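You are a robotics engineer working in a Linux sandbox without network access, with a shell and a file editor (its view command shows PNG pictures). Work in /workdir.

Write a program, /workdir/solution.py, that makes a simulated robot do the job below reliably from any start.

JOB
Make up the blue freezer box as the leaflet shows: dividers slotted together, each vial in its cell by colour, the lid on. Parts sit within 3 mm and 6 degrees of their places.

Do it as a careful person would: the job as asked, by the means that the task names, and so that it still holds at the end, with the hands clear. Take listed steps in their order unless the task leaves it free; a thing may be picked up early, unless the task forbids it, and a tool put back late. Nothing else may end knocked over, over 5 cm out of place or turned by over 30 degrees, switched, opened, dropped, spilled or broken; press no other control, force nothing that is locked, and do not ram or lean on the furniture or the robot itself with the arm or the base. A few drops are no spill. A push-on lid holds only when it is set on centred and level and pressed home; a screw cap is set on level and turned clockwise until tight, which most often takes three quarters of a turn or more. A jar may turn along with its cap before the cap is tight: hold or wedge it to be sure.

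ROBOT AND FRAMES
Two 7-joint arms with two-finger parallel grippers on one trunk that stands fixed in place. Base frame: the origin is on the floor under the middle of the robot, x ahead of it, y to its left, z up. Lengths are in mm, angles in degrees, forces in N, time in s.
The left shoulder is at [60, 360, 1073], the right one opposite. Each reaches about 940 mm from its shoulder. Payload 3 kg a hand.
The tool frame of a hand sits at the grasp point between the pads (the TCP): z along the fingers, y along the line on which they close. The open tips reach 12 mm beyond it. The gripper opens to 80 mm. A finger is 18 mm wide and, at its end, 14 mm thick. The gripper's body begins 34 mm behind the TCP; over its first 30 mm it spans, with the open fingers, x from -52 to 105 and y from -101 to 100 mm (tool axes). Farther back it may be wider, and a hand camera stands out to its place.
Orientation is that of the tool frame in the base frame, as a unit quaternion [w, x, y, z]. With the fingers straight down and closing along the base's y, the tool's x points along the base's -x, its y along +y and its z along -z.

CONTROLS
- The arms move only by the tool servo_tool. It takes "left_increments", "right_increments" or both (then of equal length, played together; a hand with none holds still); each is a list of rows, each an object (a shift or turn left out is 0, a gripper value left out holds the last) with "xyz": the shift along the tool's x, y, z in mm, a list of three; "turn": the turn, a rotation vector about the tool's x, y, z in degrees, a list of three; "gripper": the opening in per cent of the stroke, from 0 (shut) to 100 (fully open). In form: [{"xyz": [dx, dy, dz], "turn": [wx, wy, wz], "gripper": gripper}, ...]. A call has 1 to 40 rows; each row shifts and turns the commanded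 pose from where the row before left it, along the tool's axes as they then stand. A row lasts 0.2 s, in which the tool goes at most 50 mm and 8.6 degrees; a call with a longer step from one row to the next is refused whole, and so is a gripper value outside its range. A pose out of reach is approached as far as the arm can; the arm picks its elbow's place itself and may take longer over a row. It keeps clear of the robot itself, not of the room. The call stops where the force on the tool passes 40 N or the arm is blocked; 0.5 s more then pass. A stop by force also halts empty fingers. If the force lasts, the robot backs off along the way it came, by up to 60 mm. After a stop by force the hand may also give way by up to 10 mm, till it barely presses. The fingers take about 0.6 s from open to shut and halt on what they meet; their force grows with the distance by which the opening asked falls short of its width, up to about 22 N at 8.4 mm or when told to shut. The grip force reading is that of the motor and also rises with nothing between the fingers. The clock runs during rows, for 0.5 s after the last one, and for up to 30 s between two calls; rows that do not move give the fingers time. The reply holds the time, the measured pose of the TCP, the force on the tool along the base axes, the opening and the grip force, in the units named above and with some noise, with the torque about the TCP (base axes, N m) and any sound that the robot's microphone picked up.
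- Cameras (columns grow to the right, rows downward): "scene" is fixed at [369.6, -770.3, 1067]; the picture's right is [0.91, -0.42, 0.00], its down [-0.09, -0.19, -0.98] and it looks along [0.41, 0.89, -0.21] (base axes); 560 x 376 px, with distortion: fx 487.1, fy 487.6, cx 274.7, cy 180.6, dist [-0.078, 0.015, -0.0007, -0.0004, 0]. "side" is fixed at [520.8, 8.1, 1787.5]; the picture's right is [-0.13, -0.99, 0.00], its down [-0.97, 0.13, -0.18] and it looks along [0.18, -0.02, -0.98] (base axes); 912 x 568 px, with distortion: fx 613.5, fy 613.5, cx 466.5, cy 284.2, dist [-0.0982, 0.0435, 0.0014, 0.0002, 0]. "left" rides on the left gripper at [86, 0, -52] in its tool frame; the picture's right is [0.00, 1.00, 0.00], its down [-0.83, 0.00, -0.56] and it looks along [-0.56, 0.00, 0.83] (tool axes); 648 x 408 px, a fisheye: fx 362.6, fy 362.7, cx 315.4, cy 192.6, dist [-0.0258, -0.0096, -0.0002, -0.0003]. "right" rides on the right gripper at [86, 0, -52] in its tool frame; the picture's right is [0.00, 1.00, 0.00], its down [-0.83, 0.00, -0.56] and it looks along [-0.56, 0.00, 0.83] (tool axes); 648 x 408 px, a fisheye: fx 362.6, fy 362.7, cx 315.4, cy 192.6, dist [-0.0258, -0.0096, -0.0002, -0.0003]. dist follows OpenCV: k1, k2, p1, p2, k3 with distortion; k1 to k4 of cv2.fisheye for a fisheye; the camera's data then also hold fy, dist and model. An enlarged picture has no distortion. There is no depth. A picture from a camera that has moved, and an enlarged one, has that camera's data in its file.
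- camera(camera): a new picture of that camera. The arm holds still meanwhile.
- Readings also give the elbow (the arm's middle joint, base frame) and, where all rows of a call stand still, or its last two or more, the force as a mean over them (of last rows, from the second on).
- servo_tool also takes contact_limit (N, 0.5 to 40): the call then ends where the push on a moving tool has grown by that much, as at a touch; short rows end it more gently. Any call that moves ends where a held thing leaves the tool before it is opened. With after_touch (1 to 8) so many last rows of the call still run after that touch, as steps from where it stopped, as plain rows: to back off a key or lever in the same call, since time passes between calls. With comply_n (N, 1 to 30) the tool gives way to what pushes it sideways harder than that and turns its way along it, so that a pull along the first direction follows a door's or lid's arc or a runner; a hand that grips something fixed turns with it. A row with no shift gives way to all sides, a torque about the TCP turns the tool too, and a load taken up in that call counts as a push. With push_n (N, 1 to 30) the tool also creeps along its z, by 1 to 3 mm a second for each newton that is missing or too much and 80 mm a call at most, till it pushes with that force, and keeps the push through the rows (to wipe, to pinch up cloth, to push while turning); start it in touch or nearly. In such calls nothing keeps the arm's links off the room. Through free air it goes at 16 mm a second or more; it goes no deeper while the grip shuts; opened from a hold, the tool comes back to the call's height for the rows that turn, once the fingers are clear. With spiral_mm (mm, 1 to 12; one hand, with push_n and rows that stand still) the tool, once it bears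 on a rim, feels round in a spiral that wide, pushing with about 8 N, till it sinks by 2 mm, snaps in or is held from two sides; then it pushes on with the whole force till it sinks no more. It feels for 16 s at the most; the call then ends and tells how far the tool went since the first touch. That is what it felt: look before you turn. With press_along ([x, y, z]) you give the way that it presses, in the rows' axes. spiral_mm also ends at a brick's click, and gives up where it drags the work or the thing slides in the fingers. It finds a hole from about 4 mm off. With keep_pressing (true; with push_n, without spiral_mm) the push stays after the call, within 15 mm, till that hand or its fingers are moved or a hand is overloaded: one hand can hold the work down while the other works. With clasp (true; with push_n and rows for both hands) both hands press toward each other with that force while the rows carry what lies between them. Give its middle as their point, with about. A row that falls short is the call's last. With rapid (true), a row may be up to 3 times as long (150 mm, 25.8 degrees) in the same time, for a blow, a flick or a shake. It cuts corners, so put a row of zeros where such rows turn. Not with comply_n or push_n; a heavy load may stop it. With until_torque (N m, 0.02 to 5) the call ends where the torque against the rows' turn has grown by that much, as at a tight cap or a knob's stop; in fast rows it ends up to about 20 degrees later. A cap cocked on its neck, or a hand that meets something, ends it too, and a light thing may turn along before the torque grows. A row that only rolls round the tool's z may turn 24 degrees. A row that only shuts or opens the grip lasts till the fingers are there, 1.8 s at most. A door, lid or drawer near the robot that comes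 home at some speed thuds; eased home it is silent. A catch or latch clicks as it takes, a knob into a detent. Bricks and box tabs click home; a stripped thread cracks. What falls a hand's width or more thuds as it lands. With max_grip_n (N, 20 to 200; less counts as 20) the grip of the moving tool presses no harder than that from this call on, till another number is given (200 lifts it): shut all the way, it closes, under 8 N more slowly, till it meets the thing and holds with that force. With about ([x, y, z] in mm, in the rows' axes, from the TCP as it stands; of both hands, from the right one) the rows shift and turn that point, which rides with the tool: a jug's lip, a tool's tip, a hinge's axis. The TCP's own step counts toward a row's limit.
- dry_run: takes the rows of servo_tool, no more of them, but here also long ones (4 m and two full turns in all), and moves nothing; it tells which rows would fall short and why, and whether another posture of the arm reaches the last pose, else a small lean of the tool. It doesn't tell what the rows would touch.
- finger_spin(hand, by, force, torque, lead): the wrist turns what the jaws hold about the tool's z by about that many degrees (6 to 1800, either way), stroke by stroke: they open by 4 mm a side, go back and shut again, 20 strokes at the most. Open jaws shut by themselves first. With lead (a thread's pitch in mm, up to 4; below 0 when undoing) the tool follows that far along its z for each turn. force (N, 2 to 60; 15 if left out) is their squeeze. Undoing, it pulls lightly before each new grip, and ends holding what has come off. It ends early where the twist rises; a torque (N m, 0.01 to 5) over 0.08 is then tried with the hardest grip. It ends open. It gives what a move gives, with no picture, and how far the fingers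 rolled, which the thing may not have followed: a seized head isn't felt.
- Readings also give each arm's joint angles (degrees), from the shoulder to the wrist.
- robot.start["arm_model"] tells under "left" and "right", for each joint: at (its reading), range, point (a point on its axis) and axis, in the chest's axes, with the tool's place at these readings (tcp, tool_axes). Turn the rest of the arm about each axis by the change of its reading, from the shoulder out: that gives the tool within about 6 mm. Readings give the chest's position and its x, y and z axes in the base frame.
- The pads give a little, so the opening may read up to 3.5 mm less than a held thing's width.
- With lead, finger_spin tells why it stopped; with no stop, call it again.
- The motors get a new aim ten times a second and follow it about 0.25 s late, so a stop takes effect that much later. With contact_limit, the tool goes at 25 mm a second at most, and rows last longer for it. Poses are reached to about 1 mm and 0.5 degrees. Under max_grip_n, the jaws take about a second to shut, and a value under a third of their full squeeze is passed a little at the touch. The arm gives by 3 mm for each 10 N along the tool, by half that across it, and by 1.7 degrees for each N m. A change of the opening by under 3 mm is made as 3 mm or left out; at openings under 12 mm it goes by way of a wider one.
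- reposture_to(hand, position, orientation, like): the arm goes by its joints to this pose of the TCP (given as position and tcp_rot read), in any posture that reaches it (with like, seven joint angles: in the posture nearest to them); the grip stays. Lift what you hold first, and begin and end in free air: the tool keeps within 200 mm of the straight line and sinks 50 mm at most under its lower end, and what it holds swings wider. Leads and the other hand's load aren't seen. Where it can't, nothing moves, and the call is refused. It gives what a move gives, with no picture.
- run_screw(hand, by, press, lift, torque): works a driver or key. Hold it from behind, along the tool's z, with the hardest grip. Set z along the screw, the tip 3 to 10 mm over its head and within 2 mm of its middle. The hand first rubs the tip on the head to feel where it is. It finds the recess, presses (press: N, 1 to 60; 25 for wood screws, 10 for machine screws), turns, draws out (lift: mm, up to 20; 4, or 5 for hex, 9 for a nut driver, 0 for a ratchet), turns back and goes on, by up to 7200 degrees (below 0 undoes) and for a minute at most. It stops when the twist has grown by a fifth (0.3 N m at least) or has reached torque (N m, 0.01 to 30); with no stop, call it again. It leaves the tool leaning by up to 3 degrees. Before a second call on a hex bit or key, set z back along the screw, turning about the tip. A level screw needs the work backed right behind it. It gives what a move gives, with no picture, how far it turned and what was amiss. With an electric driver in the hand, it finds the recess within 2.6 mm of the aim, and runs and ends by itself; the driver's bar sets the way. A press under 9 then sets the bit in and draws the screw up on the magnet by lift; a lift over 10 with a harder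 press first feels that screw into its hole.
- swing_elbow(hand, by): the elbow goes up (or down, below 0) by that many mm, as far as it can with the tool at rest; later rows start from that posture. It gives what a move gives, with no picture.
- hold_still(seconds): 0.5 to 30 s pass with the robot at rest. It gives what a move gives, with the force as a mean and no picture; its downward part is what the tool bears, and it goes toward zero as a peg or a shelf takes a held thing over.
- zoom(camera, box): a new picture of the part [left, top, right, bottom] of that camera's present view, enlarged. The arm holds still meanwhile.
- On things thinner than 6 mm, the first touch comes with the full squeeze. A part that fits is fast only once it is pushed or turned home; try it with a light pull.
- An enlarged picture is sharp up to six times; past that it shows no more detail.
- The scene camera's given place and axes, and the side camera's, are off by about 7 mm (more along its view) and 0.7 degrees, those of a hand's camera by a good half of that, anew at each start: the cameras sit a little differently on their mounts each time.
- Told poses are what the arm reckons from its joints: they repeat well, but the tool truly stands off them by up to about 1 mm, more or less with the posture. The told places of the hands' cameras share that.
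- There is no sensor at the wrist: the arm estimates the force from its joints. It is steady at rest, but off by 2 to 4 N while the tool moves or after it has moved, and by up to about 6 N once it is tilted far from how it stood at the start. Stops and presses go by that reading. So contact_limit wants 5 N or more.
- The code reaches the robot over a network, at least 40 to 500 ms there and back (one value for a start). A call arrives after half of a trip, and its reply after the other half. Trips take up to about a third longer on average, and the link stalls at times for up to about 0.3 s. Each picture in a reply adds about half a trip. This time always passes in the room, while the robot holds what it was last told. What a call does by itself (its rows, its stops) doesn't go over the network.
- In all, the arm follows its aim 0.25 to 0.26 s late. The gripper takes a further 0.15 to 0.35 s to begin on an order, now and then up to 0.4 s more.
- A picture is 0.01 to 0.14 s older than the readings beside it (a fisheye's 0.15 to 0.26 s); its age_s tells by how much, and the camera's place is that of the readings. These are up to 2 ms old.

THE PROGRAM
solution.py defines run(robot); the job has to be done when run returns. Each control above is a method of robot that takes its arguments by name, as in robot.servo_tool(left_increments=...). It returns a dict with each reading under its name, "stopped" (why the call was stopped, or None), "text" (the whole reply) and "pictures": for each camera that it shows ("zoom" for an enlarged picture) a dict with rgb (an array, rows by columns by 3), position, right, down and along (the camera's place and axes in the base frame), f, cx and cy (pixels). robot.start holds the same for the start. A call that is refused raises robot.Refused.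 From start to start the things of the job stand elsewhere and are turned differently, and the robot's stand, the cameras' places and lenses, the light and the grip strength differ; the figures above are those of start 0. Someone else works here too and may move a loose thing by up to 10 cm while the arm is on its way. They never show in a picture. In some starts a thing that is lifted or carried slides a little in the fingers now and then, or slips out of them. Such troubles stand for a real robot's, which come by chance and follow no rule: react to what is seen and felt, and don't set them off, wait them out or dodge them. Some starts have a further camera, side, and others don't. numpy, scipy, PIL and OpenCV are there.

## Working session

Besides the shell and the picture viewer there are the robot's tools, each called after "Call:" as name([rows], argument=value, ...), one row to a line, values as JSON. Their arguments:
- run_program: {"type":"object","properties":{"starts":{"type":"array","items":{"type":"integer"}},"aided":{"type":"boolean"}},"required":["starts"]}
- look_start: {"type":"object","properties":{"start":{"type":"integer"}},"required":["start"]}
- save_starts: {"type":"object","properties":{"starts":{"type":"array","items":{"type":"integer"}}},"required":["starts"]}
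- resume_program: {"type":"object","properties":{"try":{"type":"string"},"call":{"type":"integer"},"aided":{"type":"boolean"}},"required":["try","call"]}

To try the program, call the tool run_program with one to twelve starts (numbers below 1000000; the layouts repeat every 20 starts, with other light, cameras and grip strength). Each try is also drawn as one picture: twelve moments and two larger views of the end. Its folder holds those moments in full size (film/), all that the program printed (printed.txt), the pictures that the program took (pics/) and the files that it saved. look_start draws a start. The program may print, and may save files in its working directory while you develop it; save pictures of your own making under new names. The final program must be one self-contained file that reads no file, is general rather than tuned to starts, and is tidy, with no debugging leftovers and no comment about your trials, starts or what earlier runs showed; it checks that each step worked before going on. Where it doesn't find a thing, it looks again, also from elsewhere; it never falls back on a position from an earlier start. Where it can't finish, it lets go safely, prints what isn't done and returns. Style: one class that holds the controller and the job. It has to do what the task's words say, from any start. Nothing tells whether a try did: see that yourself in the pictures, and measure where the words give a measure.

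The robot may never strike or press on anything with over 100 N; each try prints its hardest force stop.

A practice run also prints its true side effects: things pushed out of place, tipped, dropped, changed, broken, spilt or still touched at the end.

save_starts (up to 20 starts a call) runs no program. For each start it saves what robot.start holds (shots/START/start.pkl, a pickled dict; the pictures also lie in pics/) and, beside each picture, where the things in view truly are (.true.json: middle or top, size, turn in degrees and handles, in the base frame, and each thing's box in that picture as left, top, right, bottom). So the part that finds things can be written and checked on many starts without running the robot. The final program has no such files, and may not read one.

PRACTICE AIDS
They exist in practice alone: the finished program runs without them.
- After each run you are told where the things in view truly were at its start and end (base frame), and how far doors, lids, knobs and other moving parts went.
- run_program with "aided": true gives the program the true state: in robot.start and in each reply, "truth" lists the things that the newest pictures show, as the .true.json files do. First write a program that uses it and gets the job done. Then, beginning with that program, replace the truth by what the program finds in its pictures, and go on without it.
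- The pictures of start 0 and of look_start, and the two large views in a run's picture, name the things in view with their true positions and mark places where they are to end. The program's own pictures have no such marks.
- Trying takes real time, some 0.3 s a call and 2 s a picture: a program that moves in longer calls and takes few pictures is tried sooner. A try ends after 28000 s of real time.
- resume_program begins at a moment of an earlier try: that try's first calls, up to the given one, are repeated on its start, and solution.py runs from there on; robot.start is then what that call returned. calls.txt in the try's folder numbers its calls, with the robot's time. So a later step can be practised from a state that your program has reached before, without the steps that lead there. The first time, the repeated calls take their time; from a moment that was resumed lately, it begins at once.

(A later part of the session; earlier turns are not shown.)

```bash
cd /workdir && sed -n 1,470p src/b_job.py
```

```text
# ---------------------------------------------------------------- the job

SEATS = (
    [thing("long divider", frame((0, y, 0))) for y in (PITCH / 2, -PITCH / 2)]
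    + [thing("short divider", frame((x, 0, 0), (0, 0, 90)))
       for x in PITCH * np.array([0.5, -0.5, 1.5, -1.5])]
    + [thing("vial", frame((PITCH * x, PITCH * y, 0)), PATTERN[x, y])
       for x, y in sorted(PATTERN, key=lambda cell: -cell[1])]
    + [thing("lid", frame((0, 0, BOX_SHOULDER)), "blue")])

# For each kind of part: the tool's height over the bench while it is carried, the height over its
# seat at which it is first lined up, the heights at which it enters something narrow, how far it
# may slide the last bit by itself, and how well it must show in a picture.
HANDLING = {
    "long divider": SimpleNamespace(carry=140, hover=54, entries=(30,), drop=18, shows=0.5),
    "short divider": SimpleNamespace(carry=140, hover=64, entries=(40, 30), drop=18, shows=0.5),
    "vial": SimpleNamespace(carry=170, hover=82, entries=(40,), drop=6, shows=0.4),
    "lid": SimpleNamespace(carry=180, hover=66, entries=(14,), drop=0, shows=0.35),
}
TRAVEL_HEIGHT = 190.0
FULL_STRETCH = 714.0
STEPS_PER_SEAT = 16
STANCES = [frame(turn=turn) for turn in Rotation.random(800, 0).as_rotvec(degrees=True)]


class FreezerBoxJob:
    def __init__(self, robot):
        self.robot = robot
        self.readings = robot.start
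        chest = np.eye(4)
        chest[:3, :3] = np.array(robot.start["chest axes"]).T
        chest[:3, 3] = robot.start["chest position"]
        self.arms = {hand: make_arm(robot.start["arm_model"][hand], chest) for hand in HANDS}
        self.lenses = {hand: make_view(robot.start["pictures"][hand]) for hand in HANDS}
        self.mounts = {hand: np.eye(4) for hand in HANDS}
        self.offsets = {hand: np.zeros(3) for hand in HANDS}
        self.aims = {hand: self.tool(hand) for hand in HANDS}
        self.loads = {}
        self.at_rest = True
        self.berth = 35.0
        self.bench = min(self.tool(hand)[2, 3] for hand in HANDS) - 315
        self.box = None
        self.things = []
        self.doubts = []

    # ------------------------------------------------------------ what is known

    def tool(self, hand):
        w, x, y, z = self.readings[f"{hand}_tcp_rot"]
        return frame(self.readings[f"{hand}_position"] + self.offsets[hand],
                     Rotation.from_quat([x, y, z, w]).as_rotvec(degrees=True))

    def joints(self, hand):
        return np.array(self.readings[f"{hand}_joint angles"], float)

    def opening(self, hand):
        return float(self.readings[f"{hand}_grip_width"])

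    def shoulder(self, hand):
        return moved(self.arms[hand].chest, self.arms[hand].points[0])

    def heading_to(self, hand, point):
        way = point - self.shoulder(hand)
        return math.degrees(math.atan2(way[1], way[0]))

    def obstacles(self, *apart):
        """The things that stand about, without what the hands carry."""
        return without(self.things, *apart, *(load.part for load in self.loads.values()))

    def of_kind(self, *kinds):
        return [item for item in self.things if item.kind in kinds]

    def sits(self, part, seat):
        off = inv(self.box.pose @ seat.pose) @ part.pose
        return (name_of(part) == name_of(seat) and lean_of(off) < 5.5
                and norm(moved(off, part.shape.middle) - part.shape.middle) < 3
                and (part.kind == "vial" or abs(off[1, 0]) < 0.07))

    def seated(self):
        return [part for part in self.obstacles() if any(self.sits(part, seat) for seat in SEATS)]

    def loose(self, seat):
        return [part for part in self.obstacles(*self.seated()) if name_of(part) == name_of(seat)]

    def is_filled(self, seat):
        return any(self.sits(part, seat) for part in self.obstacles() if part.kind == seat.kind)

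    def open_seats(self):
        return [seat for seat in SEATS if not self.is_filled(seat)]

    def is_missing(self, kind):
        return len(self.of_kind(kind)) < sum(seat.kind == kind for seat in SEATS)

    def forget(self, part):
        self.things = without(self.things, part)
        self.doubts.append(np.r_[middle_of(part)[:2], self.bench + 25])

    def shift_box(self, pose):
        for part in self.seated():
            part.pose = level(pose) @ inv(self.box.pose) @ part.pose
        self.box.pose = level(pose)

    # ------------------------------------------------------------ motion

    def command(self, control, **arguments):
        """Makes one call that gives readings, and tells why it stopped, if it did."""
        self.readings = getattr(self.robot, control)(**arguments)
        self.at_rest = control == "hold_still"
        stopped = self.readings["stopped"]
        if stopped and self.loads:
            self.readings = self.robot.hold_still(seconds=0.7)
        elif "meet the other arm" in self.readings["text"]:
            self.berth = min(self.berth + 15, 95)
        for hand, load in list(self.loads.items()):
            load.part.pose = self.tool(hand) @ inv(load.grasp)
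            if self.opening(hand) < load.least:
                del self.loads[hand]
                self.aims[hand] = self.tool(hand)
                if not self.loads:
                    self.forget(load.part)
                    raise RuntimeError(f"the {name_of(load.part)} slipped from the fingers")
        return stopped

    def miss(self, hand, goal):
        return norm(self.tool(hand)[:3, 3] - goal[:3, 3])

    def follow(self, hand, path, **limits):
        """Takes the tool through the poses, one in each row, and tells why it stopped short."""
        for first in range(0, len(path), 40):
            poses = [self.aims[hand]] + path[first:first + 40]
            rows = [{"xyz": step[:3, 3].tolist(), "turn": turn_of(step).tolist()}
                    for step in (inv(a) @ b for a, b in zip(poses, poses[1:]))]
            stopped = self.command("servo_tool", **{f"{hand}_increments": rows}, **limits)
            if stopped or self.miss(hand, poses[-1]) > 4:
                self.aims[hand] = self.tool(hand)
                return stopped
            self.aims[hand] = poses[-1]
        return None

    def servo(self, hand, goal, step, **limits):
        """Moves the tool straight toward the goal, in rows of that many mm."""
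        way = inv(self.aims[hand]) @ goal
        count = 1 + int(max(norm(way[:3, 3]) / step, norm(turn_of(way)) / 6))
        return self.follow(hand, [self.aims[hand] @ share_of(way, (row + 1) / count)
                                  for row in range(count)], **limits)

    def move(self, hand, goal, step=20.0):
        """Moves the tool straight to the goal through free air."""
        for _ in range(2):
            if norm(goal - self.aims[hand]) > 0.01 and self.servo(hand, goal, step):
                raise RuntimeError(f"the {hand} hand was stopped on its way")
        if self.miss(hand, goal) > 4:
            raise RuntimeError(f"the {hand} hand fell short")

    def glide(self, hand, goal, joints):
        """Takes the hand gently along the way that evenly turning joints give."""
        arm, start = self.arms[hand], self.joints(hand)
        error = inv(forward(arm, start)[0]) @ self.aims[hand]

        def path(count):
            return [forward(arm, start + share * (joints - start))[0] @ share_of(error, 1 - share)
                    for share in np.linspace(0, 1, count + 1)]

        rough = path(10)
        pace = max(max(norm(step[:3, 3]) / 20, norm(turn_of(step)) / 6)
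                   for step in (inv(a) @ b for a, b in zip(rough, rough[1:])))
        if self.follow(hand, path(1 + int(10 * pace))[1:-1] + [goal]):
            raise RuntimeError(f"the {hand} hand was stopped on its way")
        self.move(hand, goal)

    def take_posture(self, hand, goal, joints):
        if hand in self.loads:
            return self.glide(hand, goal, joints)
        x, y, z, w = Rotation.from_matrix(goal[:3, :3]).as_quat().tolist()
        try:
            stopped = self.command("reposture_to", hand=hand, orientation=[w, x, y, z],
                                   position=(goal[:3, 3] - self.offsets[hand]).tolist(),
                                   like=joints.tolist())
        except self.robot.Refused:
            return self.glide(hand, goal, joints)
        self.aims[hand] = self.tool(hand) if stopped else goal
        if stopped:
            raise RuntimeError(f"the {hand} hand was stopped on its way")

    def set_fingers(self, hand, opening):
        row = {"gripper": float(np.clip(100 * opening / STROKE, 0, 100))}
        self.command("servo_tool", **{f"{hand}_increments": [row, {}]})

    def clear_fingers(self, hand):
        """Opens an empty hand wide, out of its camera's way."""
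        if self.opening(hand) < STROKE - 5:
            self.rise(hand)
            self.set_fingers(hand, STROKE)

    def overhead(self, hand, pose):
        load = self.loads.get(hand)
        height = HANDLING[load.part.kind].carry if load else TRAVEL_HEIGHT
        return raised(pose, max(0.0, self.bench + height - pose[2, 3]))

    def rise(self, hand):
        above = self.overhead(hand, self.aims[hand])
        if self.miss(hand, above) > 20:
            self.move(hand, above, step=20 if hand in self.loads else 35)

    def rest_pose(self, hand):
        x, y, _ = self.shoulder(hand)
        return frame((x + 370, 1.15 * y, self.bench + 330)) @ FINGERS_DOWN

    def balls(self, hand, joints):
        centres, radii = arm_balls(self.arms[hand], joints)
        if hand in self.loads:
            load = self.loads[hand]
            part = forward(self.arms[hand], joints)[0] @ inv(load.grasp)
            centres = np.vstack([centres, moved(part, load.part.shape.corners)])
            radii = np.r_[radii, np.full(8, 5.0)]
        return centres, radii

    def room_on_way(self, hand, postures):
        """The least room to the things and to the other arm while the joints turn evenly."""
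        other = self.balls(OTHER[hand], self.joints(OTHER[hand]))
        to_things, to_arm = 20.0, 25.0
        for start, end in zip([self.joints(hand)] + postures, postures):
            for joints in np.linspace(start, end, 4 + int(np.abs(end - start).max() / 6))[1:]:
                balls = self.balls(hand, joints)
                to_arm = min(to_arm, gap_between(balls, other))
                to_things = min(to_things, clearance(balls[0], self.obstacles(), self.bench,
                                                     balls[1], enough=20))
        return to_things, to_arm

    def swing(self, hand, goal, make_way=True):
        """Takes the hand by its joints to a pose in free air, round what is in the way."""
        here, best = self.aims[hand], None
        for route in ([goal], [raised(here, 50), raised(goal, 50), goal],
                      [raised(here, 110), raised(goal, 110), goal], [self.rest_pose(hand), goal]):
            postures = [inverse(self.arms[hand], pose) for pose in route]
            if all(joints is not None for joints in postures):
                room = self.room_on_way(hand, postures)
                if best is None or room[0] > best.room[0]:
                    best = SimpleNamespace(room=room, legs=list(zip(route, postures)))
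                if room[0] >= 20:
                    break
        if best is None or best.room[0] < 5:
            raise RuntimeError(f"the {hand} hand has no free way")
        if best.room[1] < 25 and make_way:
            self.park(OTHER[hand], make_way=False)
        for pose, joints in best.legs:
            self.take_posture(hand, pose, joints)

    def travel(self, hand, goal):
        """Goes up, over and down to the goal."""
        self.rise(hand)
        self.swing(hand, self.overhead(hand, goal))
        self.move(hand, goal)

    def make_room(self, hand, tools):
        """Parks the other arm if it is in the way of these poses."""
        other = self.balls(OTHER[hand], self.joints(OTHER[hand]))
        postures = [inverse(self.arms[hand], tool) for tool in tools]
        if any(joints is not None and gap_between(self.balls(hand, joints), other) < 20
               for joints in postures):
            self.park(OTHER[hand])

    def park(self, hand, make_way=True):
        if norm(self.aims[hand] - self.rest_pose(hand)) > 5:
            self.rise(hand)
            self.swing(hand, self.rest_pose(hand), make_way)

    # ------------------------------------------------------------ looking

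    def look(self, hand, centre=None, radius=None):
        """A picture from the hand's camera: all of it, or enlarged round a point."""
        if not self.at_rest:
            self.command("hold_still", seconds=0.5)
        camera = self.tool(hand) @ CAMERA
        if radius is None:
            picture = self.robot.camera(camera=hand)["pictures"][hand]
        else:
            lens = self.lenses[hand]
            lens.pose = camera @ self.mounts[hand]
            half = max(40.0, lens.focal[0] * math.atan(radius / norm(centre - camera[:3, 3])))
            half = np.minimum(half, lens.size / 2 - 1)
            middle = project(lens, centre).clip(half, lens.size - 1 - half)
            window = np.r_[middle - half, middle + half].astype(int).tolist()
            picture = self.robot.zoom(camera=hand, box=window)["pictures"]["zoom"]
        view = make_view(picture)
        view.camera, view.told = camera, frame(self.offsets[hand]) @ view.told
        view.pose = remounted(view, self.mounts[hand])
        view.hands = [(self.tool(side), hand_solids(self.opening(side))) for side in HANDS]
        return view

    def look_at_part(self, hand, part):
        return self.look(hand, middle_of(part), 30 + norm(part.shape.corners[0]))

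    def free_posture(self, hand, tool):
        """Joint angles for a pose in free air, or None."""
        if stretch(self.arms[hand], tool) > FULL_STRETCH - 8:
            return None
        joints = inverse(self.arms[hand], tool)
        if joints is not None:
            centres, radii = arm_balls(self.arms[hand], joints)
            if clearance(centres, self.obstacles(), self.bench, radii, enough=30) >= 25:
                return joints
        return None

    def vantages(self, hand, target, distance, slants, turn, count, rolls=(0,)):
        """Poses from which the hand sees the target from sides as different as may be."""
        headings = self.heading_to(hand, target) + np.linspace(-turn, turn, 9)
        options = [tool for tool in (aiming(target, distance, *angles)
                                     for angles in itertools.product(headings, slants, rolls))
                   if tool[2, 3] > self.bench + TRAVEL_HEIGHT - 20
                   and self.free_posture(hand, tool) is not None]
        chosen = options[:1]
        while len(chosen) < min(count, len(options)):
            chosen.append(max(options, key=lambda tool: min(
                norm((tool - other)[:3, :3] * [[1], [1], [2]]) for other in chosen)))
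        return sorted(chosen, key=lambda tool: inverse(self.arms[hand], tool)[6])

    def look_round(self, target, distance=330, radius=None):
        """Pictures of a place from several sides, by the nearer free hand."""
        hand = min(HANDS, key=lambda side: (side in self.loads, norm(target - self.shoulder(side))))
        self.clear_fingers(hand)
        views = []
        for tool in self.vantages(hand, target, distance, (15, 28, 42), 70, 4):
            self.travel(hand, tool)
            views.append(self.look(hand, target, radius))
        return views

    def overview(self, target, slant):
        """A wide picture of a place from each hand."""
        for hand, side in zip(HANDS, (1, -1)):
            self.clear_fingers(hand)
            self.travel(hand, aiming(target + (0, 90 * side, 0), 540, -20 * side, slant))
        return [self.look(hand) for hand in HANDS]

    # ------------------------------------------------------------ finding things

    def best_fit(self, views, kind, guesses, spread, least, colour=None):
        """The best fit from these guesses, or None if none shows well enough."""
        others = [item for item in self.things if item.kind != kind or kind in PARTS]
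        items = [thing(kind, pose, colour) for pose in guesses]
        shares = [fit(views, item, others, spread) for item in items]
        return items[np.argmax(shares)] if items and max(shares) > least else None

    def shows(self, views, part, spread):
        """Fits a part to the views anew, and tells whether it is there."""
        if part.kind == "vial":
            spread = np.r_[spread[:5], 0.01]
        return (fit(views, part, self.things, spread) > HANDLING[part.kind].shows
                and (part.colour is None or tinted(views, part, without(self.things, part))))

    def covered(self, views, item):
        point, others = middle_of(item)[None], without(self.things, item)
        return sum(inside(view, project(view, point))[0] and not hidden(view, point, others)[0]
                   and norm(point - view.pose[:3, 3]) < 450 for view in views) >= 2

    def is_printed(self, point):
        """Whether a point lies on the leaflet or behind it."""
        places = [moved(inv(leaflet.pose), point) for leaflet in self.of_kind("leaflet")]
        return any(abs(x) < 230 and z < 14 for x, _, z in places)

    def find_box(self, views):
        guesses = [frame(spot.point - (0, 0, 20), (0, 0, long_way(spot) % 180 - 180))
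                   for spot in distinct(spots(views, "blue", (5000, 18000), 16))
                   if abs(spot.point[2] - self.bench) < 200 and not self.is_printed(spot.point)]
        return self.best_fit(views, "box", guesses, (20, 20, 20, 0.5, 0.5, 12), 0.3)

    def sight_box(self, hand):
        """Views of the box from all round, each with the box's pose as it shows there."""
        sightings, centre = [], middle_of(self.box)
        for tool in self.vantages(hand, centre, 270, (8, 30, 52), 100, 6, (-25, 25)):
            self.travel(hand, tool)
            view, seen = self.look(hand, centre, 92), thing("box", self.box.pose)
            fit([view], seen, [], (22, 22, 16, 1.5, 1.5, 5))
            if fit([view], seen, [], (3, 3, 3, 1.5, 1.5, 1)) > 0.65:
                sightings.append((view, seen.pose))
        if len(sightings) < 3:
            raise RuntimeError(f"the {hand} camera does not show the box well")
        return sightings

    def calibrate(self):
        """Finds how the cameras truly sit on the hands, from pictures of the box."""
        self.box.pose, self.mounts, offsets = calibration(
            {hand: self.sight_box(hand) for hand in HANDS}, self.box.pose)
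        self.bench = self.box.pose[2, 3] - BOX_FLOOR
        for hand in HANDS:
            self.offsets[hand] += offsets[hand]
            self.aims[hand] = frame(offsets[hand]) @ self.aims[hand]

    def find_leaflet(self, views):
        standing = frame((*self.box.pose[:2, 3] + (225, 0), self.bench + 134), (0, 0, -90))
        guesses = face_guesses(views, (210, 148.5), whiteness, standing @ frame(turn=(61, 0, 0)),
                               (130, 300, 0, 50, 0, 0), 6)
        return self.best_fit(views, "leaflet", guesses, (15, 8, 15, 3, 3, 2), 0.5)

    def find_board(self, views, kind, place):
        start = frame((*place[:2], self.bench + BOARD_TOP), (0, 0, -90))
        guesses = face_guesses(views, SHAPES[kind].solids[0, 1, :2], warmth, start,
                               (160, 170, 0, 70, 0, 0), 3)
        return self.best_fit(views, kind, [raised(pose, -BOARD_TOP) for pose in guesses],
                             (12, 12, 0.3, 0.1, 0.1, 6), 0.45)

    def find_layout(self):
        """Finds the box and the leaflet, looking from elsewhere while one is missing."""
        ahead = (self.shoulder("left") + self.shoulder("right"))[:2] / 2 + (640, 30)
        for shift in np.array([(0, 0), (100, 0), (0, 150), (0, -180), (-100, 0)]):
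            self.box = self.find_box(self.overview(np.r_[ahead + shift, self.bench], 38))
            if self.box:
                self.things, self.bench = [self.box], self.box.pose[2, 3] - BOX_FLOOR
                views = self.overview(self.box.pose[:3, 3] + np.r_[(130, 0) - shift / 3, 40], 45)
                leaflet = self.find_leaflet(views)
                if leaflet:
                    self.things.append(leaflet)
                    return views
        raise LookupError("the box and the leaflet are not both to be seen")

    def survey_board(self, kind, side):
        """Finds a board on that side of the box, and takes stock of the parts there."""
        for x, y in ((-30, 235), (-30, 400), (-140, 235), (60, 235)):
            place = self.box.pose[:3, 3] + (x, side * y, 10)
            views = self.look_round(place)
            board = self.find_board(views, kind, place)
            if board:
                self.things.append(board)
                return self.take_stock(views, place)
        raise LookupError(f"the {kind} is not to be seen")

    def survey(self):
        """Finds the things, calibrates both cameras on the box and takes stock of the parts."""
        views = self.find_layout()
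        self.calibrate()
        for hand, view in zip(HANDS, views):
            view.pose = remounted(view, self.mounts[hand])
        fit(views, self.of_kind("leaflet")[0], self.things, (10, 8, 10, 3, 3, 2))
        self.survey_board("divider board", 1)
        self.survey_board("vial board", -1)

    def is_vacant(self, item):
        """Whether most of a divider lies outside of the dividers that are known."""
        points = moved(item.pose, item.shape.edges.mean(1))
        return all((distances(points, other) < 4).mean() < 0.4 for other in self.of_kind(*DIVIDERS))

    def holders(self, kind):
        """The poses of this kind of divider in those holders that are vacant."""
        return [pose for board in self.of_kind("divider board") for name, x, y in HOLDERS
                if name == kind
                and self.is_vacant(thing(kind, pose := board.pose @ frame((x, y, BOARD_TOP))))]

    def find_held_dividers(self, views):
        """Finds the dividers that stand in the board's holders."""
        new = [thing(kind, pose) for kind in DIVIDERS for pose in self.holders(kind)]
        new = [item for item in new if self.covered(views, item)]
        self.things += new
        for divider in new:
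            if not self.shows(views, divider, (3, 2.5, 0.5, 3, 0.5, 1.5)):
                self.things = without(self.things, divider)

    def find_stray_divider(self, views, kind, place):
        """Finds a divider that has left its holder, however it stands, leans or lies."""
        half = SHAPES[kind].solids[0, 1, 0], DIVIDER_HEIGHT / 2
        faces = [face for roll, sway in ((0, 70), (90, 20)) for face in face_guesses(
            views, half, brightness, frame((*place[:2], self.bench + 30), (roll, 0, 0)),
            (130, 130, 30, 90, 35, sway), 8)]
        guesses = [face @ frame(turn=(flip, 0, 0)) @ frame((0, 0, -half[1]))
                   for face in faces for flip in (90, -90)]
        guesses += [pose @ frame((x, 0, z)) for x in (-10, 0, 10) for z in (2, 12)
                    for pose in self.holders(kind)
                    + [self.box.pose @ seat.pose for seat in SEATS if seat.kind == kind]]
        items = [item for item in (thing(kind, pose) for pose in guesses)
```

```bash
cd /workdir && sed -n 471,935p src/b_job.py
```

```text
                 if self.is_vacant(item) and self.covered(views, item)]
        shares = [fit(views, item, self.things, (5, 4, 5, 10, 5, 5)) * self.is_vacant(item)
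                  for item in items]
        if max(shares, default=0) > 0.7:
            self.things.append(items[np.argmax(shares)])

    def find_vials(self, views):
        found = [thing("vial", frame(spot.point - SHAPES["vial"].middle), colour)
                 for colour in sorted(set(PATTERN.values()))
                 for spot in distinct(spots(views, colour, (90, 520), 4))
                 if 0 < spot.point[2] - self.bench < 115 and not self.is_printed(spot.point)
                 and all(norm(spot.point - middle_of(vial)) > 12 for vial in self.of_kind("vial"))]
        found = [vial for vial in found if self.covered(views, vial)]
        self.things += found
        for vial in sorted(found, key=lambda item: -item.pose[2, 3]):
            cap, best = middle_of(vial), None
            self.things = without(self.things, vial)
            if cap[2] - self.bench > 45:
                best = self.best_fit(views, "vial", [vial.pose], (3, 3, 3, 4, 4, 0.01), 0.55,
                                     vial.colour)
            leaning = [frame(cap, (0, 0, heading)) @ frame(turn=(0, lean, 0))
                       @ frame(-vial.shape.middle)
                       for lean in (90, 60, 30) for heading in range(0, 360, 30)]
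            leaning = [pose for pose in leaning + [vial.pose] if pose[2, 3] > self.bench - 10]
            best = best or self.best_fit(views, "vial", leaning, (3, 3, 3, 18, 18, 0.01),
                                         HANDLING["vial"].shows, vial.colour)
            self.things += [best] if best else []

    def find_lid(self, views):
        guesses = [frame(spot.point - SHAPES["lid"].middle, (0, 0, long_way(spot)))
                   for spot in distinct(spots(views, "blue", (330, 1200), 5))
                   if 45 < spot.point[2] - self.bench < 150 and not self.is_printed(spot.point)]
        lid = self.best_fit(views, "lid", guesses, (6, 4, 4, 1, 1, 10), 0.4, "blue")
        self.things += [lid] if lid and self.covered(views, lid) else []

    def follow_box(self, views):
        """Fits the box to the views, with its contents; tells whether it is near where it was."""
        seen = thing("box", self.box.pose)
        if fit(views, seen, without(self.things, self.box), (4, 4, 0.3, 0.05, 0.05, 2.5)) < 0.35:
            return False
        self.shift_box(seen.pose)
        return True

    def take_stock(self, views, place):
        """Brings what is known of the things up to date with these views of a place."""
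        if self.covered(views, self.box) and not self.follow_box(views):
            found = self.find_box(views)
            if found:
                self.shift_box(frame((*found.pose[:2, 3], self.box.pose[2, 3]), turn_of(found.pose)))
                self.follow_box(views)
        for board in self.of_kind("divider board", "vial board"):
            if self.covered(views, board):
                found = (self.best_fit(views, board.kind, [board.pose], (6, 6, 0.3, 0.1, 0.1, 3), 0.45)
                         or self.find_board(views, board.kind, board.pose[:3, 3]))
                board.pose = (found or board).pose
        for part in self.obstacles(*self.seated()):
            if (part.kind in PARTS and self.covered(views, part)
                    and not self.shows(views, part, (4, 4, 2, 2, 2, 3))):
                self.things = without(self.things, part)
        if any(map(self.is_missing, DIVIDERS)):
            self.find_held_dividers(views)
        for kind in filter(self.is_missing, DIVIDERS):
            self.find_stray_divider(views, kind, place)
        self.find_vials(views)
        if self.is_missing("lid"):
            self.find_lid(views)

    def inspect(self, place):
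        self.take_stock(self.look_round(place), place)

    def search(self, seat):
        """Looks round for a part: first where it belongs, then all over the bench."""
        places = [middle_of(item) for item in self.of_kind(
            "divider board" if seat.kind in DIVIDERS else "vial board", "box")]
        places += [np.r_[self.box.pose[:2, 3] + (x, y), self.bench + 25]
                   for x in (-130, 60) for y in (0, -220, 220, -440, 440)]
        for place in places:
            self.inspect(place)
            if self.loose(seat) or self.is_filled(seat):
                return
        raise LookupError(f"no {name_of(seat)} is to be seen")

    def look_at_box(self, height):
        """A close picture from each hand, shifted so that both show the box in the same place."""
        centre = moved(self.box.pose, (0, 0, height))
        views = [self.look(hand, centre, 88) for hand in HANDS]
        if not self.follow_box(views):
            self.doubts.append(centre)
            raise RuntimeError("the box is not where it was")
        others = without(self.things, self.box)
        for view in views:
            seen = thing("box", self.box.pose)
            if fit([view], seen, others, (1.2, 1.2, 1.2, 0.12, 0.12, 0.25)) > 0.35:
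                view.pose = self.box.pose @ inv(seen.pose) @ view.pose
        return views

    # ------------------------------------------------------------ planning

    def lifted(self, tool):
        return raised(tool, max(0.0, self.bench + TRAVEL_HEIGHT - tool[2, 3]))

    def strain(self, hand, tool):
        """A cost for stretching the arm, tilting the hand and turning its camera away."""
        reach = max(stretch(self.arms[hand], pose) for pose in (tool, self.lifted(tool)))
        turn = yaw_of(tool @ spin(90)) - 90 - self.heading_to(hand, tool[:3, 3])
        return (np.inf if reach > FULL_STRETCH else 0.1 * max(0.0, reach - 680)
                + (lean_of(tool @ FINGERS_DOWN) / 40) ** 2 + abs((turn + 180) % 360 - 180) / 200)

    def can_work_at(self, hand, part, tool, width):
        """Whether the hand and the arm get down to this pose from above."""
        if any(self.gap_over(part, raised(tool, lift), width, 0)[1] < 1 for lift in (12, 30, 60, 120)):
            return False
        postures = [inverse(self.arms[hand], pose) for pose in (tool, self.lifted(tool))]
        if any(joints is None for joints in postures) or abs(postures[0] - postures[1])[6] > 90:
            return False
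        return all(clearance(links_of(arm_balls(self.arms[hand], joints))[0], self.obstacles(part),
                             self.bench, LINK_RADIUS) > 5 for joints in postures)

    def gap_over(self, part, tool, width, drop):
        """How far over this pose the hand has to stay, the drop at most, and its room there."""
        points, obstacles = hand_points(width, width + PLAY), self.obstacles(part)
        for gap in np.arange(0, drop + 1, 1.5):
            room = clearance(moved(raised(tool, gap), points), obstacles, self.bench, enough=6)
            if room >= 1.5 or room < gap - drop:
                break
        return gap, room

    def best_pose(self, hand, part, places, grasp, width, drop=0, limit=np.inf):
        """The cheapest pose of the tool that holds the part at one of these places.

        With it comes the gap by which the hand has to stay above it, the drop at most.
        """
        best = None
        tools = [place @ twin @ grasp for place in places for twin in twins_of(part.kind)]
        for strain, tool in sorted(((self.strain(hand, tool), tool) for tool in tools),
                                   key=lambda pair: pair[0]):
            if strain >= limit:
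                break
            gap, room = self.gap_over(part, tool, width, drop)
            cost = strain + 0.1 * gap + 0.4 * (6 - room)
            if room >= 1.5 and cost < limit and self.can_work_at(hand, part, raised(tool, gap), width):
                best, limit = SimpleNamespace(tool=tool, gap=gap, cost=cost), cost
        return best

    def plan_pick(self, hand, part, start, grasp, limit=np.inf):
        if part.kind == "vial":
            start = along(start[:3, 2], start[:3, 3])
        entry = grasp.pose @ grasp.askew @ frame((0, 0, -3 * grasp.pinch))
        pick = self.best_pose(hand, part, [start], entry, grasp.width, 0, limit - grasp.cost)
        return pick and SimpleNamespace(part=part, hand=hand, grasp=grasp, tool=pick.tool,
                                        start=pick.tool @ inv(entry), cost=grasp.cost + pick.cost)

    def plan_move(self, part, start, goals, drop, limit=np.inf):
        """The cheapest hand and grasp that take the part from the start to one of the goals."""
        best = None
        for grasp, hand in itertools.product(GRASPS[part.kind], HANDS):
            plan = self.plan_pick(hand, part, start, grasp, limit)
            put = plan and self.best_pose(hand, part, goals, grasp.pose, grasp.width, drop,
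                                          limit - plan.cost)
            if put:
                best, limit = plan, plan.cost + put.cost
                best.cost, best.put = limit, put
        return best

    def free_places(self, part, stance):
        """Places on the bench in front of the box where the part, turned so, has room."""
        points = moved(stance, surface_points(part.shape.solids, 8))
        foot = np.r_[points.mean(0)[:2], points[:, 2].min()]
        shifts = [self.box.pose[:3, 3] + (-112, y, -BOX_FLOOR) - foot
                  for y in (0, -50, 50, -100, 100, -150, 150)]
        return [frame(shift) @ stance for shift in shifts
                if clearance(points + shift, self.obstacles(part), -np.inf) >= 12]

    def stopovers(self, part, goal):
        """Free places from which the part can be taken to the goal."""
        stances = {"lid": [spin(90)], "vial": [np.eye(4)] + [
            spin(heading) @ frame(turn=(0, 90, 0)) for heading in (180, 135, 225, 90, 270)]}
        found = []
        for stance in stances.get(part.kind, []):
            found += itertools.islice(
                (place for place in self.free_places(part, stance)
                 if self.plan_move(part, place, [goal], HANDLING[part.kind].drop)), 2)
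        return found

    def plan_meeting(self, giver, part, held, width, goal):
        """How the other hand can take a held divider over: its grasp and both tools' poses."""
        taker, options = OTHER[giver], []
        for grasp in GRASPS[part.kind]:
            if not grasp.pinch and not turn_of(grasp.askew).any():
                put = self.best_pose(taker, part, [goal], grasp.pose, grasp.width,
                                     HANDLING[part.kind].drop)
                points = hand_points(grasp.width + PLAY)
                for pose in (twin @ grasp.pose for twin in twins_of(part.kind)):
                    way = [inv(held) @ pose @ frame((0, 0, -back)) for back in (0, 25, 60)]
                    room = min(outside(moved(step, points), hand_solids(width + PLAY)).min()
                               for step in way)
                    if room > 7:
                        options.append((grasp.cost + (put.cost if put else 20), pose, grasp))
        centre = (self.shoulder("left") + self.shoulder("right")) / 2 + (440, 0, 0)
        centre[2] = self.bench + 250
        for _, pose, grasp in sorted(options, key=lambda option: option[0])[:8]:
            holds = {giver: held, taker: pose}
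            for stance in sorted(STANCES, key=lambda turn: -min(
                    (turn @ holds[hand])[:3, 2] @ (0.3, -side, -1)
                    for hand, side in zip(HANDS, (1, -1))))[:12]:
                tools = {hand: frame(centre) @ stance @ holds[hand] for hand in HANDS}
                if self.can_meet(tools, taker):
                    return SimpleNamespace(tools=tools, pose=pose, grasp=grasp)
        return None

    def can_meet(self, tools, taker):
        postures = {hand: self.free_posture(hand, tools[hand]) for hand in HANDS}
        waiting = self.free_posture(taker, tools[taker] @ frame((0, 0, -150)))
        if waiting is None or any(joints is None for joints in postures.values()):
            return False
        balls = [arm_balls(self.arms[hand], postures[hand]) for hand in HANDS]
        return abs(waiting - postures[taker]).max() < 60 and all(
            gap_between(links_of(one), other) > 15 for one, other in zip(balls, balls[::-1]))

    def plan_fetch(self, parts, goal):
        """How to pick one of the parts: for its seat, else for a stopover or the other hand."""
        best = None
        for part in parts:
            best = self.plan_move(part, part.pose, [goal], HANDLING[part.kind].drop,
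                                  best.cost if best else np.inf) or best
        for part in parts:
            if best is None and part.kind not in DIVIDERS:
                best = self.plan_move(part, part.pose, self.stopovers(part, goal), 0)
            elif best is None:
                picks = filter(None, (self.plan_pick(hand, part, part.pose, grasp) for grasp, hand
                                      in itertools.product(GRASPS[part.kind], HANDS)))
                best = next((plan for plan in sorted(picks, key=lambda plan: plan.cost)[:12]
                             if self.plan_meeting(plan.hand, part, plan.grasp.pose,
                                                  plan.grasp.width, goal)), None)
        return best

    # ------------------------------------------------------------ handling parts

    def grip(self, hand, part, pose, grasp, back):
        """Brings the open fingers round the part from that direction, and shuts them on it."""
        tool = part.pose @ pose @ grasp.askew
        self.move(hand, frame(20 * back) @ tool)
        self.servo(hand, frame(-3 * grasp.pinch * back) @ tool, step=2.5,
                   contact_limit=6 if grasp.pinch else 10)
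        if (self.tool(hand) - tool)[:3, 3] @ back < 3:
            asked = grasp.width - 5 if grasp.pinch else 0
            self.set_fingers(hand, asked)
            if max(asked + 1, grasp.width - 4.5) < self.opening(hand) < grasp.width + 2.5:
                self.loads[hand] = SimpleNamespace(
                    part=part, grasp=inv(part.pose) @ self.tool(hand) if grasp.pinch else pose,
                    width=grasp.width, least=(asked + self.opening(hand)) / 2)
                return True
            self.set_fingers(hand, grasp.width + PLAY)
        self.move(hand, frame(50 * back) @ self.aims[hand], step=10)
        return False

    def pick(self, plan):
        """Looks at the part once more from just above it, grips it and lifts it."""
        hand, part, grasp = plan.hand, plan.part, plan.grasp
        part.pose = plan.start
        above = raised(plan.tool, max(45.0, self.bench + 120 - plan.tool[2, 3]))
        self.make_room(hand, [plan.tool, above])
        self.rise(hand)
        self.set_fingers(hand, grasp.width + PLAY)
        self.travel(hand, above)
        up, closing = np.abs(part.pose[2, :3]), plan.tool[:3, 1]
        back = (0, 0, 1) - closing[2] * closing
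        back /= norm(back)
        if not self.shows([self.look_at_part(hand, part)], part, np.r_[3 - 2.5 * up, 1 + 2 * up]):
            self.forget(part)
            raise RuntimeError(f"the {name_of(part)} is not where it was")
        if not self.grip(hand, part, grasp.pose, grasp, back):
            self.forget(part)
            raise RuntimeError(f"the fingers did not get hold of the {name_of(part)}")
        self.move(hand, frame(30 * back) @ self.aims[hand], step=6)

    def release(self, hand):
        self.set_fingers(hand, self.loads.pop(hand).width + PLAY + 0.5)

    def measure_load(self, hand, views, slack):
        """Finds how the part hangs in the fingers: the pads leave it free only in their plane."""
        load = self.loads[hand]
        across = np.abs(load.grasp[:3, 1])
        for free in (slack, 25):
            load.part.pose = self.tool(hand) @ inv(load.grasp)
            spread = np.r_[free - (free - 2.5) * across, 1.5 + free * across]
            if load.part.kind == "vial":
                spread[5] = 0.01
            if fit(views, load.part, self.things, spread) > HANDLING[load.part.kind].shows:
                load.grasp = inv(load.part.pose) @ self.tool(hand)
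                return
        raise RuntimeError(f"the {name_of(load.part)} does not show in the fingers")

    def hand_over(self, giver, meeting):
        """Passes the divider to the other hand, which takes it by another edge."""
        taker, load = OTHER[giver], self.loads[giver]
        self.park(taker)
        self.set_fingers(taker, meeting.grasp.width + PLAY)
        self.travel(giver, meeting.tools[giver])
        self.swing(taker, meeting.tools[taker] @ frame((0, 0, -150)), make_way=False)
        for away, slack in ((90, 8), (55, 4)):
            self.move(taker, load.part.pose @ meeting.pose @ frame((0, 0, -away)))
            self.measure_load(giver, [self.look_at_part(hand, load.part) for hand in HANDS], slack)
        taken = self.grip(taker, load.part, meeting.pose, meeting.grasp, -self.aims[taker][:3, 2])
        if taken and giver in self.loads:
            self.release(giver)
        free = giver if taken else taker
        self.move(free, self.aims[free] @ frame((0, 0, -30)), step=8)
        self.move(free, self.aims[free] @ frame((0, 0, -70)))
        self.park(free, make_way=False)

    def set_down(self, hand, places=()):
        """Puts the held part down at one of these places, else on the bench as it hangs."""
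        load = self.loads[hand]
        put = (self.best_pose(hand, load.part, places, load.grasp, load.width, 4.5)
               or self.best_pose(hand, load.part, self.free_places(load.part, load.part.pose),
                                 load.grasp, load.width, 30))
        if put is None:
            raise LookupError(f"no place to put the {name_of(load.part)} down")
        self.make_room(hand, [put.tool])
        self.travel(hand, raised(put.tool, 45))
        self.servo(hand, raised(put.tool, put.gap - 1), step=3, contact_limit=7)
        self.release(hand)
        load.part.pose = put.tool @ inv(load.grasp)
        self.move(hand, raised(self.aims[hand], 40), step=8)

    def watch_from(self, hand, target, working):
        """Brings the free hand to where it sees the other one's work across its fingers."""
        side = 1 if hand == "right" else -1
        closing = yaw_of(working[0] @ spin(90))
        postures = [inverse(self.arms[OTHER[hand]], tool) for tool in working]
        postures.append(self.joints(OTHER[hand]))
        busy = [self.balls(OTHER[hand], joints) for joints in postures if joints is not None]
        for distance, slant, heading in sorted(
                itertools.product((330, 390, 460), (63, 52), (50, 35, 65, 20, 80, 5, -10, 95)),
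                key=lambda option: abs(math.cos(math.radians(side * option[2] - closing))) < 0.5):
            tool = aiming(target, distance, side * heading, slant)
            joints = self.free_posture(hand, tool)
            if joints is not None and all(gap_between(self.balls(hand, joints), other) > self.berth
                                          for other in busy):
                if self.miss(hand, tool) > 12:
                    self.clear_fingers(hand)
                    self.travel(hand, tool)
                return
        raise RuntimeError(f"the {hand} hand finds no place to watch from")

    def lower(self, hand, tool, entries, gap, limit):
        """Lowers the tool to its pose, taking out what the arm strays to the side at each entry.

        It ends the gap above that pose, or at a touch, and tells how far above the pose that is.
        """
        bias = np.zeros(3)
        heights = [entry + over for entry in entries for over in (6, 3.5, 1)] + [gap + 4, gap]
        for height in heights:
            if self.servo(hand, frame(bias) @ raised(tool, height), step=2.5, contact_limit=limit):
                break
            bias[:2] += 0.6 * (tool - self.tool(hand))[:2, 3]
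        return (self.tool(hand) - tool)[2, 3]

    def line_up(self, hand, seat, height, slack):
        """Holds the part that high over its seat, as both cameras see it."""
        load = self.loads[hand]
        for _ in range(3):
            tool = raised(self.box.pose @ seat, height) @ load.grasp
            if self.miss(hand, tool) > 10:
                if self.servo(hand, tool, step=5, contact_limit=12):
                    self.rise(hand)
                    self.doubts.append(middle_of(self.box))
                    raise RuntimeError(f"something is in the way of the {name_of(load.part)}")
            self.move(hand, tool)
            self.measure_load(hand, self.look_at_box(35 + height / 2), slack)
            off = inv(raised(self.box.pose @ seat, height)) @ load.part.pose
            if norm(off[:3, 3]) < 3 and norm(turn_of(off)) < 2.5:
                break

    def placing(self, hand, goal):
        load = self.loads[hand]
        return self.best_pose(hand, load.part, [goal], load.grasp, load.width,
                              HANDLING[load.part.kind].drop)

    def set_in(self, hand, put):
        """Lines the part up over its seat by sight, lowers it in, lets go and looks at it."""
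        load = self.loads[hand]
        part, handling = load.part, HANDLING[load.part.kind]
        seat = inv(self.box.pose) @ put.tool @ inv(load.grasp)
        self.make_room(hand, [put.tool])
        self.travel(hand, raised(put.tool, handling.hover))
        self.watch_from(OTHER[hand], moved(self.box.pose, (0, 0, 50)),
                        [put.tool, self.lifted(put.tool)])
        self.line_up(hand, seat, handling.hover, 8)
        for limit in (10, 10, 13, 16):
            self.line_up(hand, seat, handling.entries[0] + 9, 6)
            tool = self.box.pose @ seat @ load.grasp
            gap, room = self.gap_over(part, tool, load.width, handling.drop)
            if room < -1:
                raise RuntimeError(f"the {name_of(part)} has slid too far in the fingers")
            left = self.lower(hand, tool, handling.entries, gap, limit)
            if left < max(gap + 2.5, handling.drop - 1):
                break
            self.move(hand, raised(self.aims[hand], handling.entries[0] + 9 - left), step=6)
        else:
            raise RuntimeError(f"the {name_of(part)} sticks above its seat")
        if part.kind == "lid":
            self.command("servo_tool", **{f"{hand}_increments": [{}] * 12}, push_n=25,
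                         press_along=(-self.tool(hand)[2, :3]).tolist())
            self.aims[hand] = self.tool(hand)
        self.release(hand)
        part.pose = self.box.pose @ seat
        self.move(hand, raised(self.aims[hand], handling.hover - left), step=12)
        if not self.shows(self.look_at_box(45), part, (2, 2, 8, 3, 4, 2)):
            self.forget(part)

    # ------------------------------------------------------------ the whole job

    def advance(self, seat):
        """Takes the next step toward filling the seat."""
        goal = self.box.pose @ seat.pose
        if self.doubts:
            return self.inspect(self.doubts.pop())
        for hand, load in self.loads.items():
            put = self.placing(hand, goal)
            if put:
                return self.set_in(hand, put)
            meeting = (load.part.kind in DIVIDERS
                       and self.plan_meeting(hand, load.part, load.grasp, load.width, goal))
            if meeting:
                return self.hand_over(hand, meeting)
            return self.set_down(hand, self.stopovers(load.part, goal))
        if not self.loose(seat):
            return self.search(seat)
        plan = self.plan_fetch(self.loose(seat), goal)
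        if plan is None:
            raise LookupError(f"no way to bring a {name_of(seat)} to its seat")
        return self.pick(plan)

    def assemble(self):
        steps = collections.Counter()
        while seats := self.open_seats():
            steps[id(seats[0])] += 1
            if steps[id(seats[0])] > STEPS_PER_SEAT:
                raise LookupError(f"the {name_of(seats[0])} would not go in")
            try:
                self.advance(seats[0])
            except (RuntimeError, self.robot.Refused) as trouble:
                print(f"Trying again: {trouble}.")

    def withdraw(self, hand):
        """Puts back what the hand still holds, and takes it clear of the work."""
        if hand in self.loads:
            self.set_down(hand)
        self.park(hand)

    def run(self):
        for step in (lambda: (self.survey(), self.assemble()),
                     *(functools.partial(self.withdraw, hand) for hand in HANDS)):
            try:
                step()
            except (RuntimeError, LookupError, self.robot.Refused) as trouble:
                print(f"Giving up: {trouble}.")
        left = [name_of(seat) for seat in self.open_seats()]
        print(f"Not in place: {', '.join(left)}." if left else "The freezer box is made up.")


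def run(robot):
    FreezerBoxJob(robot).run()
```

```bash
cd /workdir && cat src/z_dev.py dev/inject.py dev/state.py dev/ctx.sh; ls runs | tail -40; df -h /workdir | tail -1
```

```text
# ================================================================ development harness
import pickle as _pickle, time as _time, traceback as _tb, sys as _sys
np.set_printoptions(precision=2, suppress=True, linewidth=200)
_fit = fit
_LOG = SimpleNamespace(dump=None, truth=[], calls=0, hook=None, t0=_time.time())


def fit(views, item, things, spread):
    before = item.pose
    q = _fit(views, item, things, spread)
    d = inv(before) @ item.pose
    caller = _sys._getframe(1)
    while caller.f_code.co_name in ("shows", "best_fit", "<listcomp>"):
        caller = caller.f_back
    print(f"   [{_LOG.calls}] fit {caller.f_code.co_name} {item.colour or ''} {item.kind} n={len(views)} q={q:.2f}",
          "at", item.pose[:3, 3], f"yaw {yaw_of(item.pose):.1f} lean {lean_of(item.pose):.1f}",
          "d", moved(d, item.shape.middle) - item.shape.middle, turn_of(d))
    if _LOG.hook:
        _LOG.hook(views, item, things, q, caller.f_code.co_name)
    return q


class _Recorder:
    def __init__(self, robot):
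        self._robot, self.start, self.Refused = robot, robot.start, robot.Refused
        self._file = None if type(robot).__name__ == "Replay" else open("record.pkl", "wb")
        self._save("start", {}, robot.start)

    def _save(self, name, arguments, reply):
        if self._file:
            slim = dict(reply)
            slim["pictures"] = {k: {**p, "rgb": cv2.imencode(".png", p["rgb"], [16, 1])[1] if name == "start" else None}
                                for k, p in reply.get("pictures", {}).items()}
            _pickle.dump((name, arguments, slim), self._file)
            self._file.flush()

    def __getattr__(self, name):
        def call(**arguments):
            try:
                reply = getattr(self._robot, name)(**arguments)
            except self.Refused as error:
                print(f"   [{_LOG.calls}] REFUSED {name}: {error}")
                self._save("refused", arguments, {"text": str(error)})
                raise
            _LOG.calls += 1
            if name in ("camera", "zoom") and reply.get("truth"):
                _LOG.truth = (_LOG.truth + [reply["truth"]])[-4:]
            self._save(name, arguments, reply)
            if name not in ("camera", "zoom", "hold_still"):
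                hand = arguments.get("hand") or ("left" if "left_increments" in arguments else "right")
                extra = {k: v for k, v in arguments.items() if k in ("contact_limit", "push_n", "max_grip_n")}
                sound = [reply["heard"]] if reply.get("heard") else []
                print(f"   [{_LOG.calls}] t={reply.get('time')} {name[:5]} {hand}", reply[hand + "_position"], "w", reply[hand + "_grip_width"],
                      "F", reply[hand + "_wrist_force"], extra or "", reply["stopped"] or "", *sound)
            return reply
        return call


def run(robot):
    import contextlib
    job = FreezerBoxJob(_Recorder(robot))
    _LOG.job = job
    stock = job.take_stock

    def take_stock(views, place):
        if len(job.of_kind("lid", "vial")) and (_LOG.dump or type(robot).__name__ != "Replay"):
            slim = [SimpleNamespace(**{**vars(v), "tones": None, "rgb": cv2.imencode(".png", v.rgb)[1]}) for v in views]
            truth = list({(t["name"], tuple(t["centre"])): t for ts in _LOG.truth for t in ts}.values())
            _pickle.dump(dict(views=slim, truth=truth, bench=job.bench, where=place, things=[(t.kind, t.pose, t.colour) for t in job.things]),
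                         open(f"{_LOG.dump or '.'}/stock{_LOG.calls}.pkl", "wb"))
        stock(views, place)
        seen = {(t["name"], tuple(t["centre"])): t for ts in _LOG.truth for t in ts}
        for (name, centre), t in seen.items():
            kind = next((k for k in PARTS if k in name and "board" not in name), None)
            if kind:
                height = {"vial": 31, "lid": 33}.get(kind, 20)
                off = min([norm(moved(p.pose, (0, 0, height)) - centre) for p in job.of_kind(kind)] + [999])
                if off > 3.5 and norm(np.array(centre)[:2] - place[:2]) < 200:
                    print(f"   [{_LOG.calls}] UNKNOWN {name} at {centre} tilt {t.get('tilt')} off {off:.0f}")

    job.take_stock = take_stock
    live = type(robot).__name__ != "Replay"
    with (open("log.txt", "w", buffering=1) if live else contextlib.nullcontext(_sys.stdout)) as out:
        with contextlib.redirect_stdout(out):
            try:
                _main(job)
            except Exception:
                _tb.print_exc(file=_sys.stdout)
            if live:
                _pickle.dump(dict(things=[(t.kind, t.pose, t.colour) for t in job.things], bench=job.bench), open("end.pkl", "wb"))
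            print("real", round(_time.time() - _LOG.t0), "cpu", round(_time.process_time()), "sim", job.readings.get("time"))
    if live:
        lines = [l.strip() for l in open("log.txt") if not l.startswith("   [") and not l.startswith(" ")]
        print("\n".join(lines)[-400:])


def _main(job):
    job.run()


_INJECT = {"kinds": ("long divider", "short divider", "vial", "lid"), "chance": {"long divider": 0.4, "short divider": 0.3, "vial": 0.2, "lid": 0.0}}


def _main(job):
    inner = job.robot
    seed = int(job.robot.start["pictures"]["scene"]["rgb"].sum()) % 100000
    rng = np.random.default_rng(seed)
    state = SimpleNamespace(load=None, left=None, done=set())

    class Slipping:
        start, Refused = inner.start, inner.Refused

        def __getattr__(self, name):
            def call(**arguments):
                if name == "servo_tool" and len(job.loads) == 1 and "contact_limit" not in arguments and "push_n" not in arguments:
                    (hand, load), = job.loads.items()
                    rows = arguments.get(hand + "_increments")
                    if state.load is not load:
                        state.load, state.left = load, None
                        key = id(job.open_seats()[0])
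                        if key not in state.done and rng.random() < _INJECT["chance"][load.part.kind]:
                            state.left = int(rng.integers(4, 28))
                        state.done.add(key)
                    if rows and "xyz" in rows[0] and state.left is not None:
                        if state.left < len(rows):
                            k, state.left = state.left, None
                            rows = [dict(r) for r in rows[:k + 3]]
                            rows[k]["gripper"] = min(100, (load.width + 6) / 0.8)
                            inner.servo_tool(**{hand + "_increments": rows})
                            reply = dict(inner.servo_tool(**{hand + "_increments": [{"gripper": 0}, {}]}))
                            reply["stopped"] = "injected slip"
                            print("INJECT", load.part.kind)
                            return reply
                        state.left -= len(rows)
                return getattr(inner, name)(**arguments)
            return call

    job.robot = Slipping()
    job.run()
"""state(run, call): the job's state at that call of a recorded run, rebuilt in the present source"""
from dv import *
import replay,io,contextlib
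def state(run,call=10**9,until=None):
    run=glob.glob('/workdir/runs/'+run+'*')[0]; cache=f'/tmp/state_{os.path.basename(run)}_{call}.pkl'
    if not os.path.exists(cache):
        O=replay.module(run+'/solution.py'); R=replay.Replay(run,call); views=[]
        def hook(v,item,things,q,caller):
            if len(v)>=3: views[:]=v
        O['_LOG'].hook=hook
        try:
            with contextlib.redirect_stdout(io.StringIO()): O['run'](R)
        except replay.Done: pass
        j=O['_LOG'].job
        T={}
        for n,a,r in R.rec[:R.i]:
            for t in r.get('truth') or []: T.setdefault(t['name'],[]).append(t)
        pickle.dump(dict(start=R.start,things=[(t.kind,t.pose,t.colour) for t in j.things],bench=j.bench,readings=j.readings,views=views,truth=O['_LOG'].truth,mounts=j.mounts),open(cache,'wb'))
    d=pickle.load(open(cache,'rb')); G=replay.module()
    job=G['FreezerBoxJob'](SimpleNamespace(start=d['start'])); job.things=[G['thing'](*t) for t in d['things']]
    job.box=job.things[0]; job.bench=d['bench']; job.readings=d['readings']; job.mounts=d['mounts']
    return G,job,d
if __name__=='__main__':
    for r in sys.argv[1:]:
        G,job,d=state(*([r] if ':' not in r else [r.split(':')[0],int(r.split(':')[1])]))
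        print(r,[(G['name_of'](t),G['middle_of'](t).round().astype(int).tolist(),round(lean_of(t.pose))) for t in job.obstacles(*job.seated())])
#!/bin/bash
# ctx.sh RUN BEFORE [N] : lines before each trouble
grep -n -B$2 -E "^(Trying|Giving|Traceback)" runs/$1*/log.txt | cut -c1-190 | head -${3:-80}
012_start11
012_start13
012_start14
012_start15
012_start17
012_start19
012_start2
012_start4
012_start5
012_start6
012_start9
013_start0
014_start10
014_start18
014_start3
014_start4
015_start20
015_start21
015_start22
015_start25
015_start26
015_start27
015_start29
015_start31
015_start32
015_start34
015_start35
015_start37
016_start40
016_start41
016_start42
016_start44
016_start45
016_start46
016_start47
016_start49
016_start50
016_start51
016_start54
016_start58
/dev/vda        252G  4.5G   77G   6% /
```

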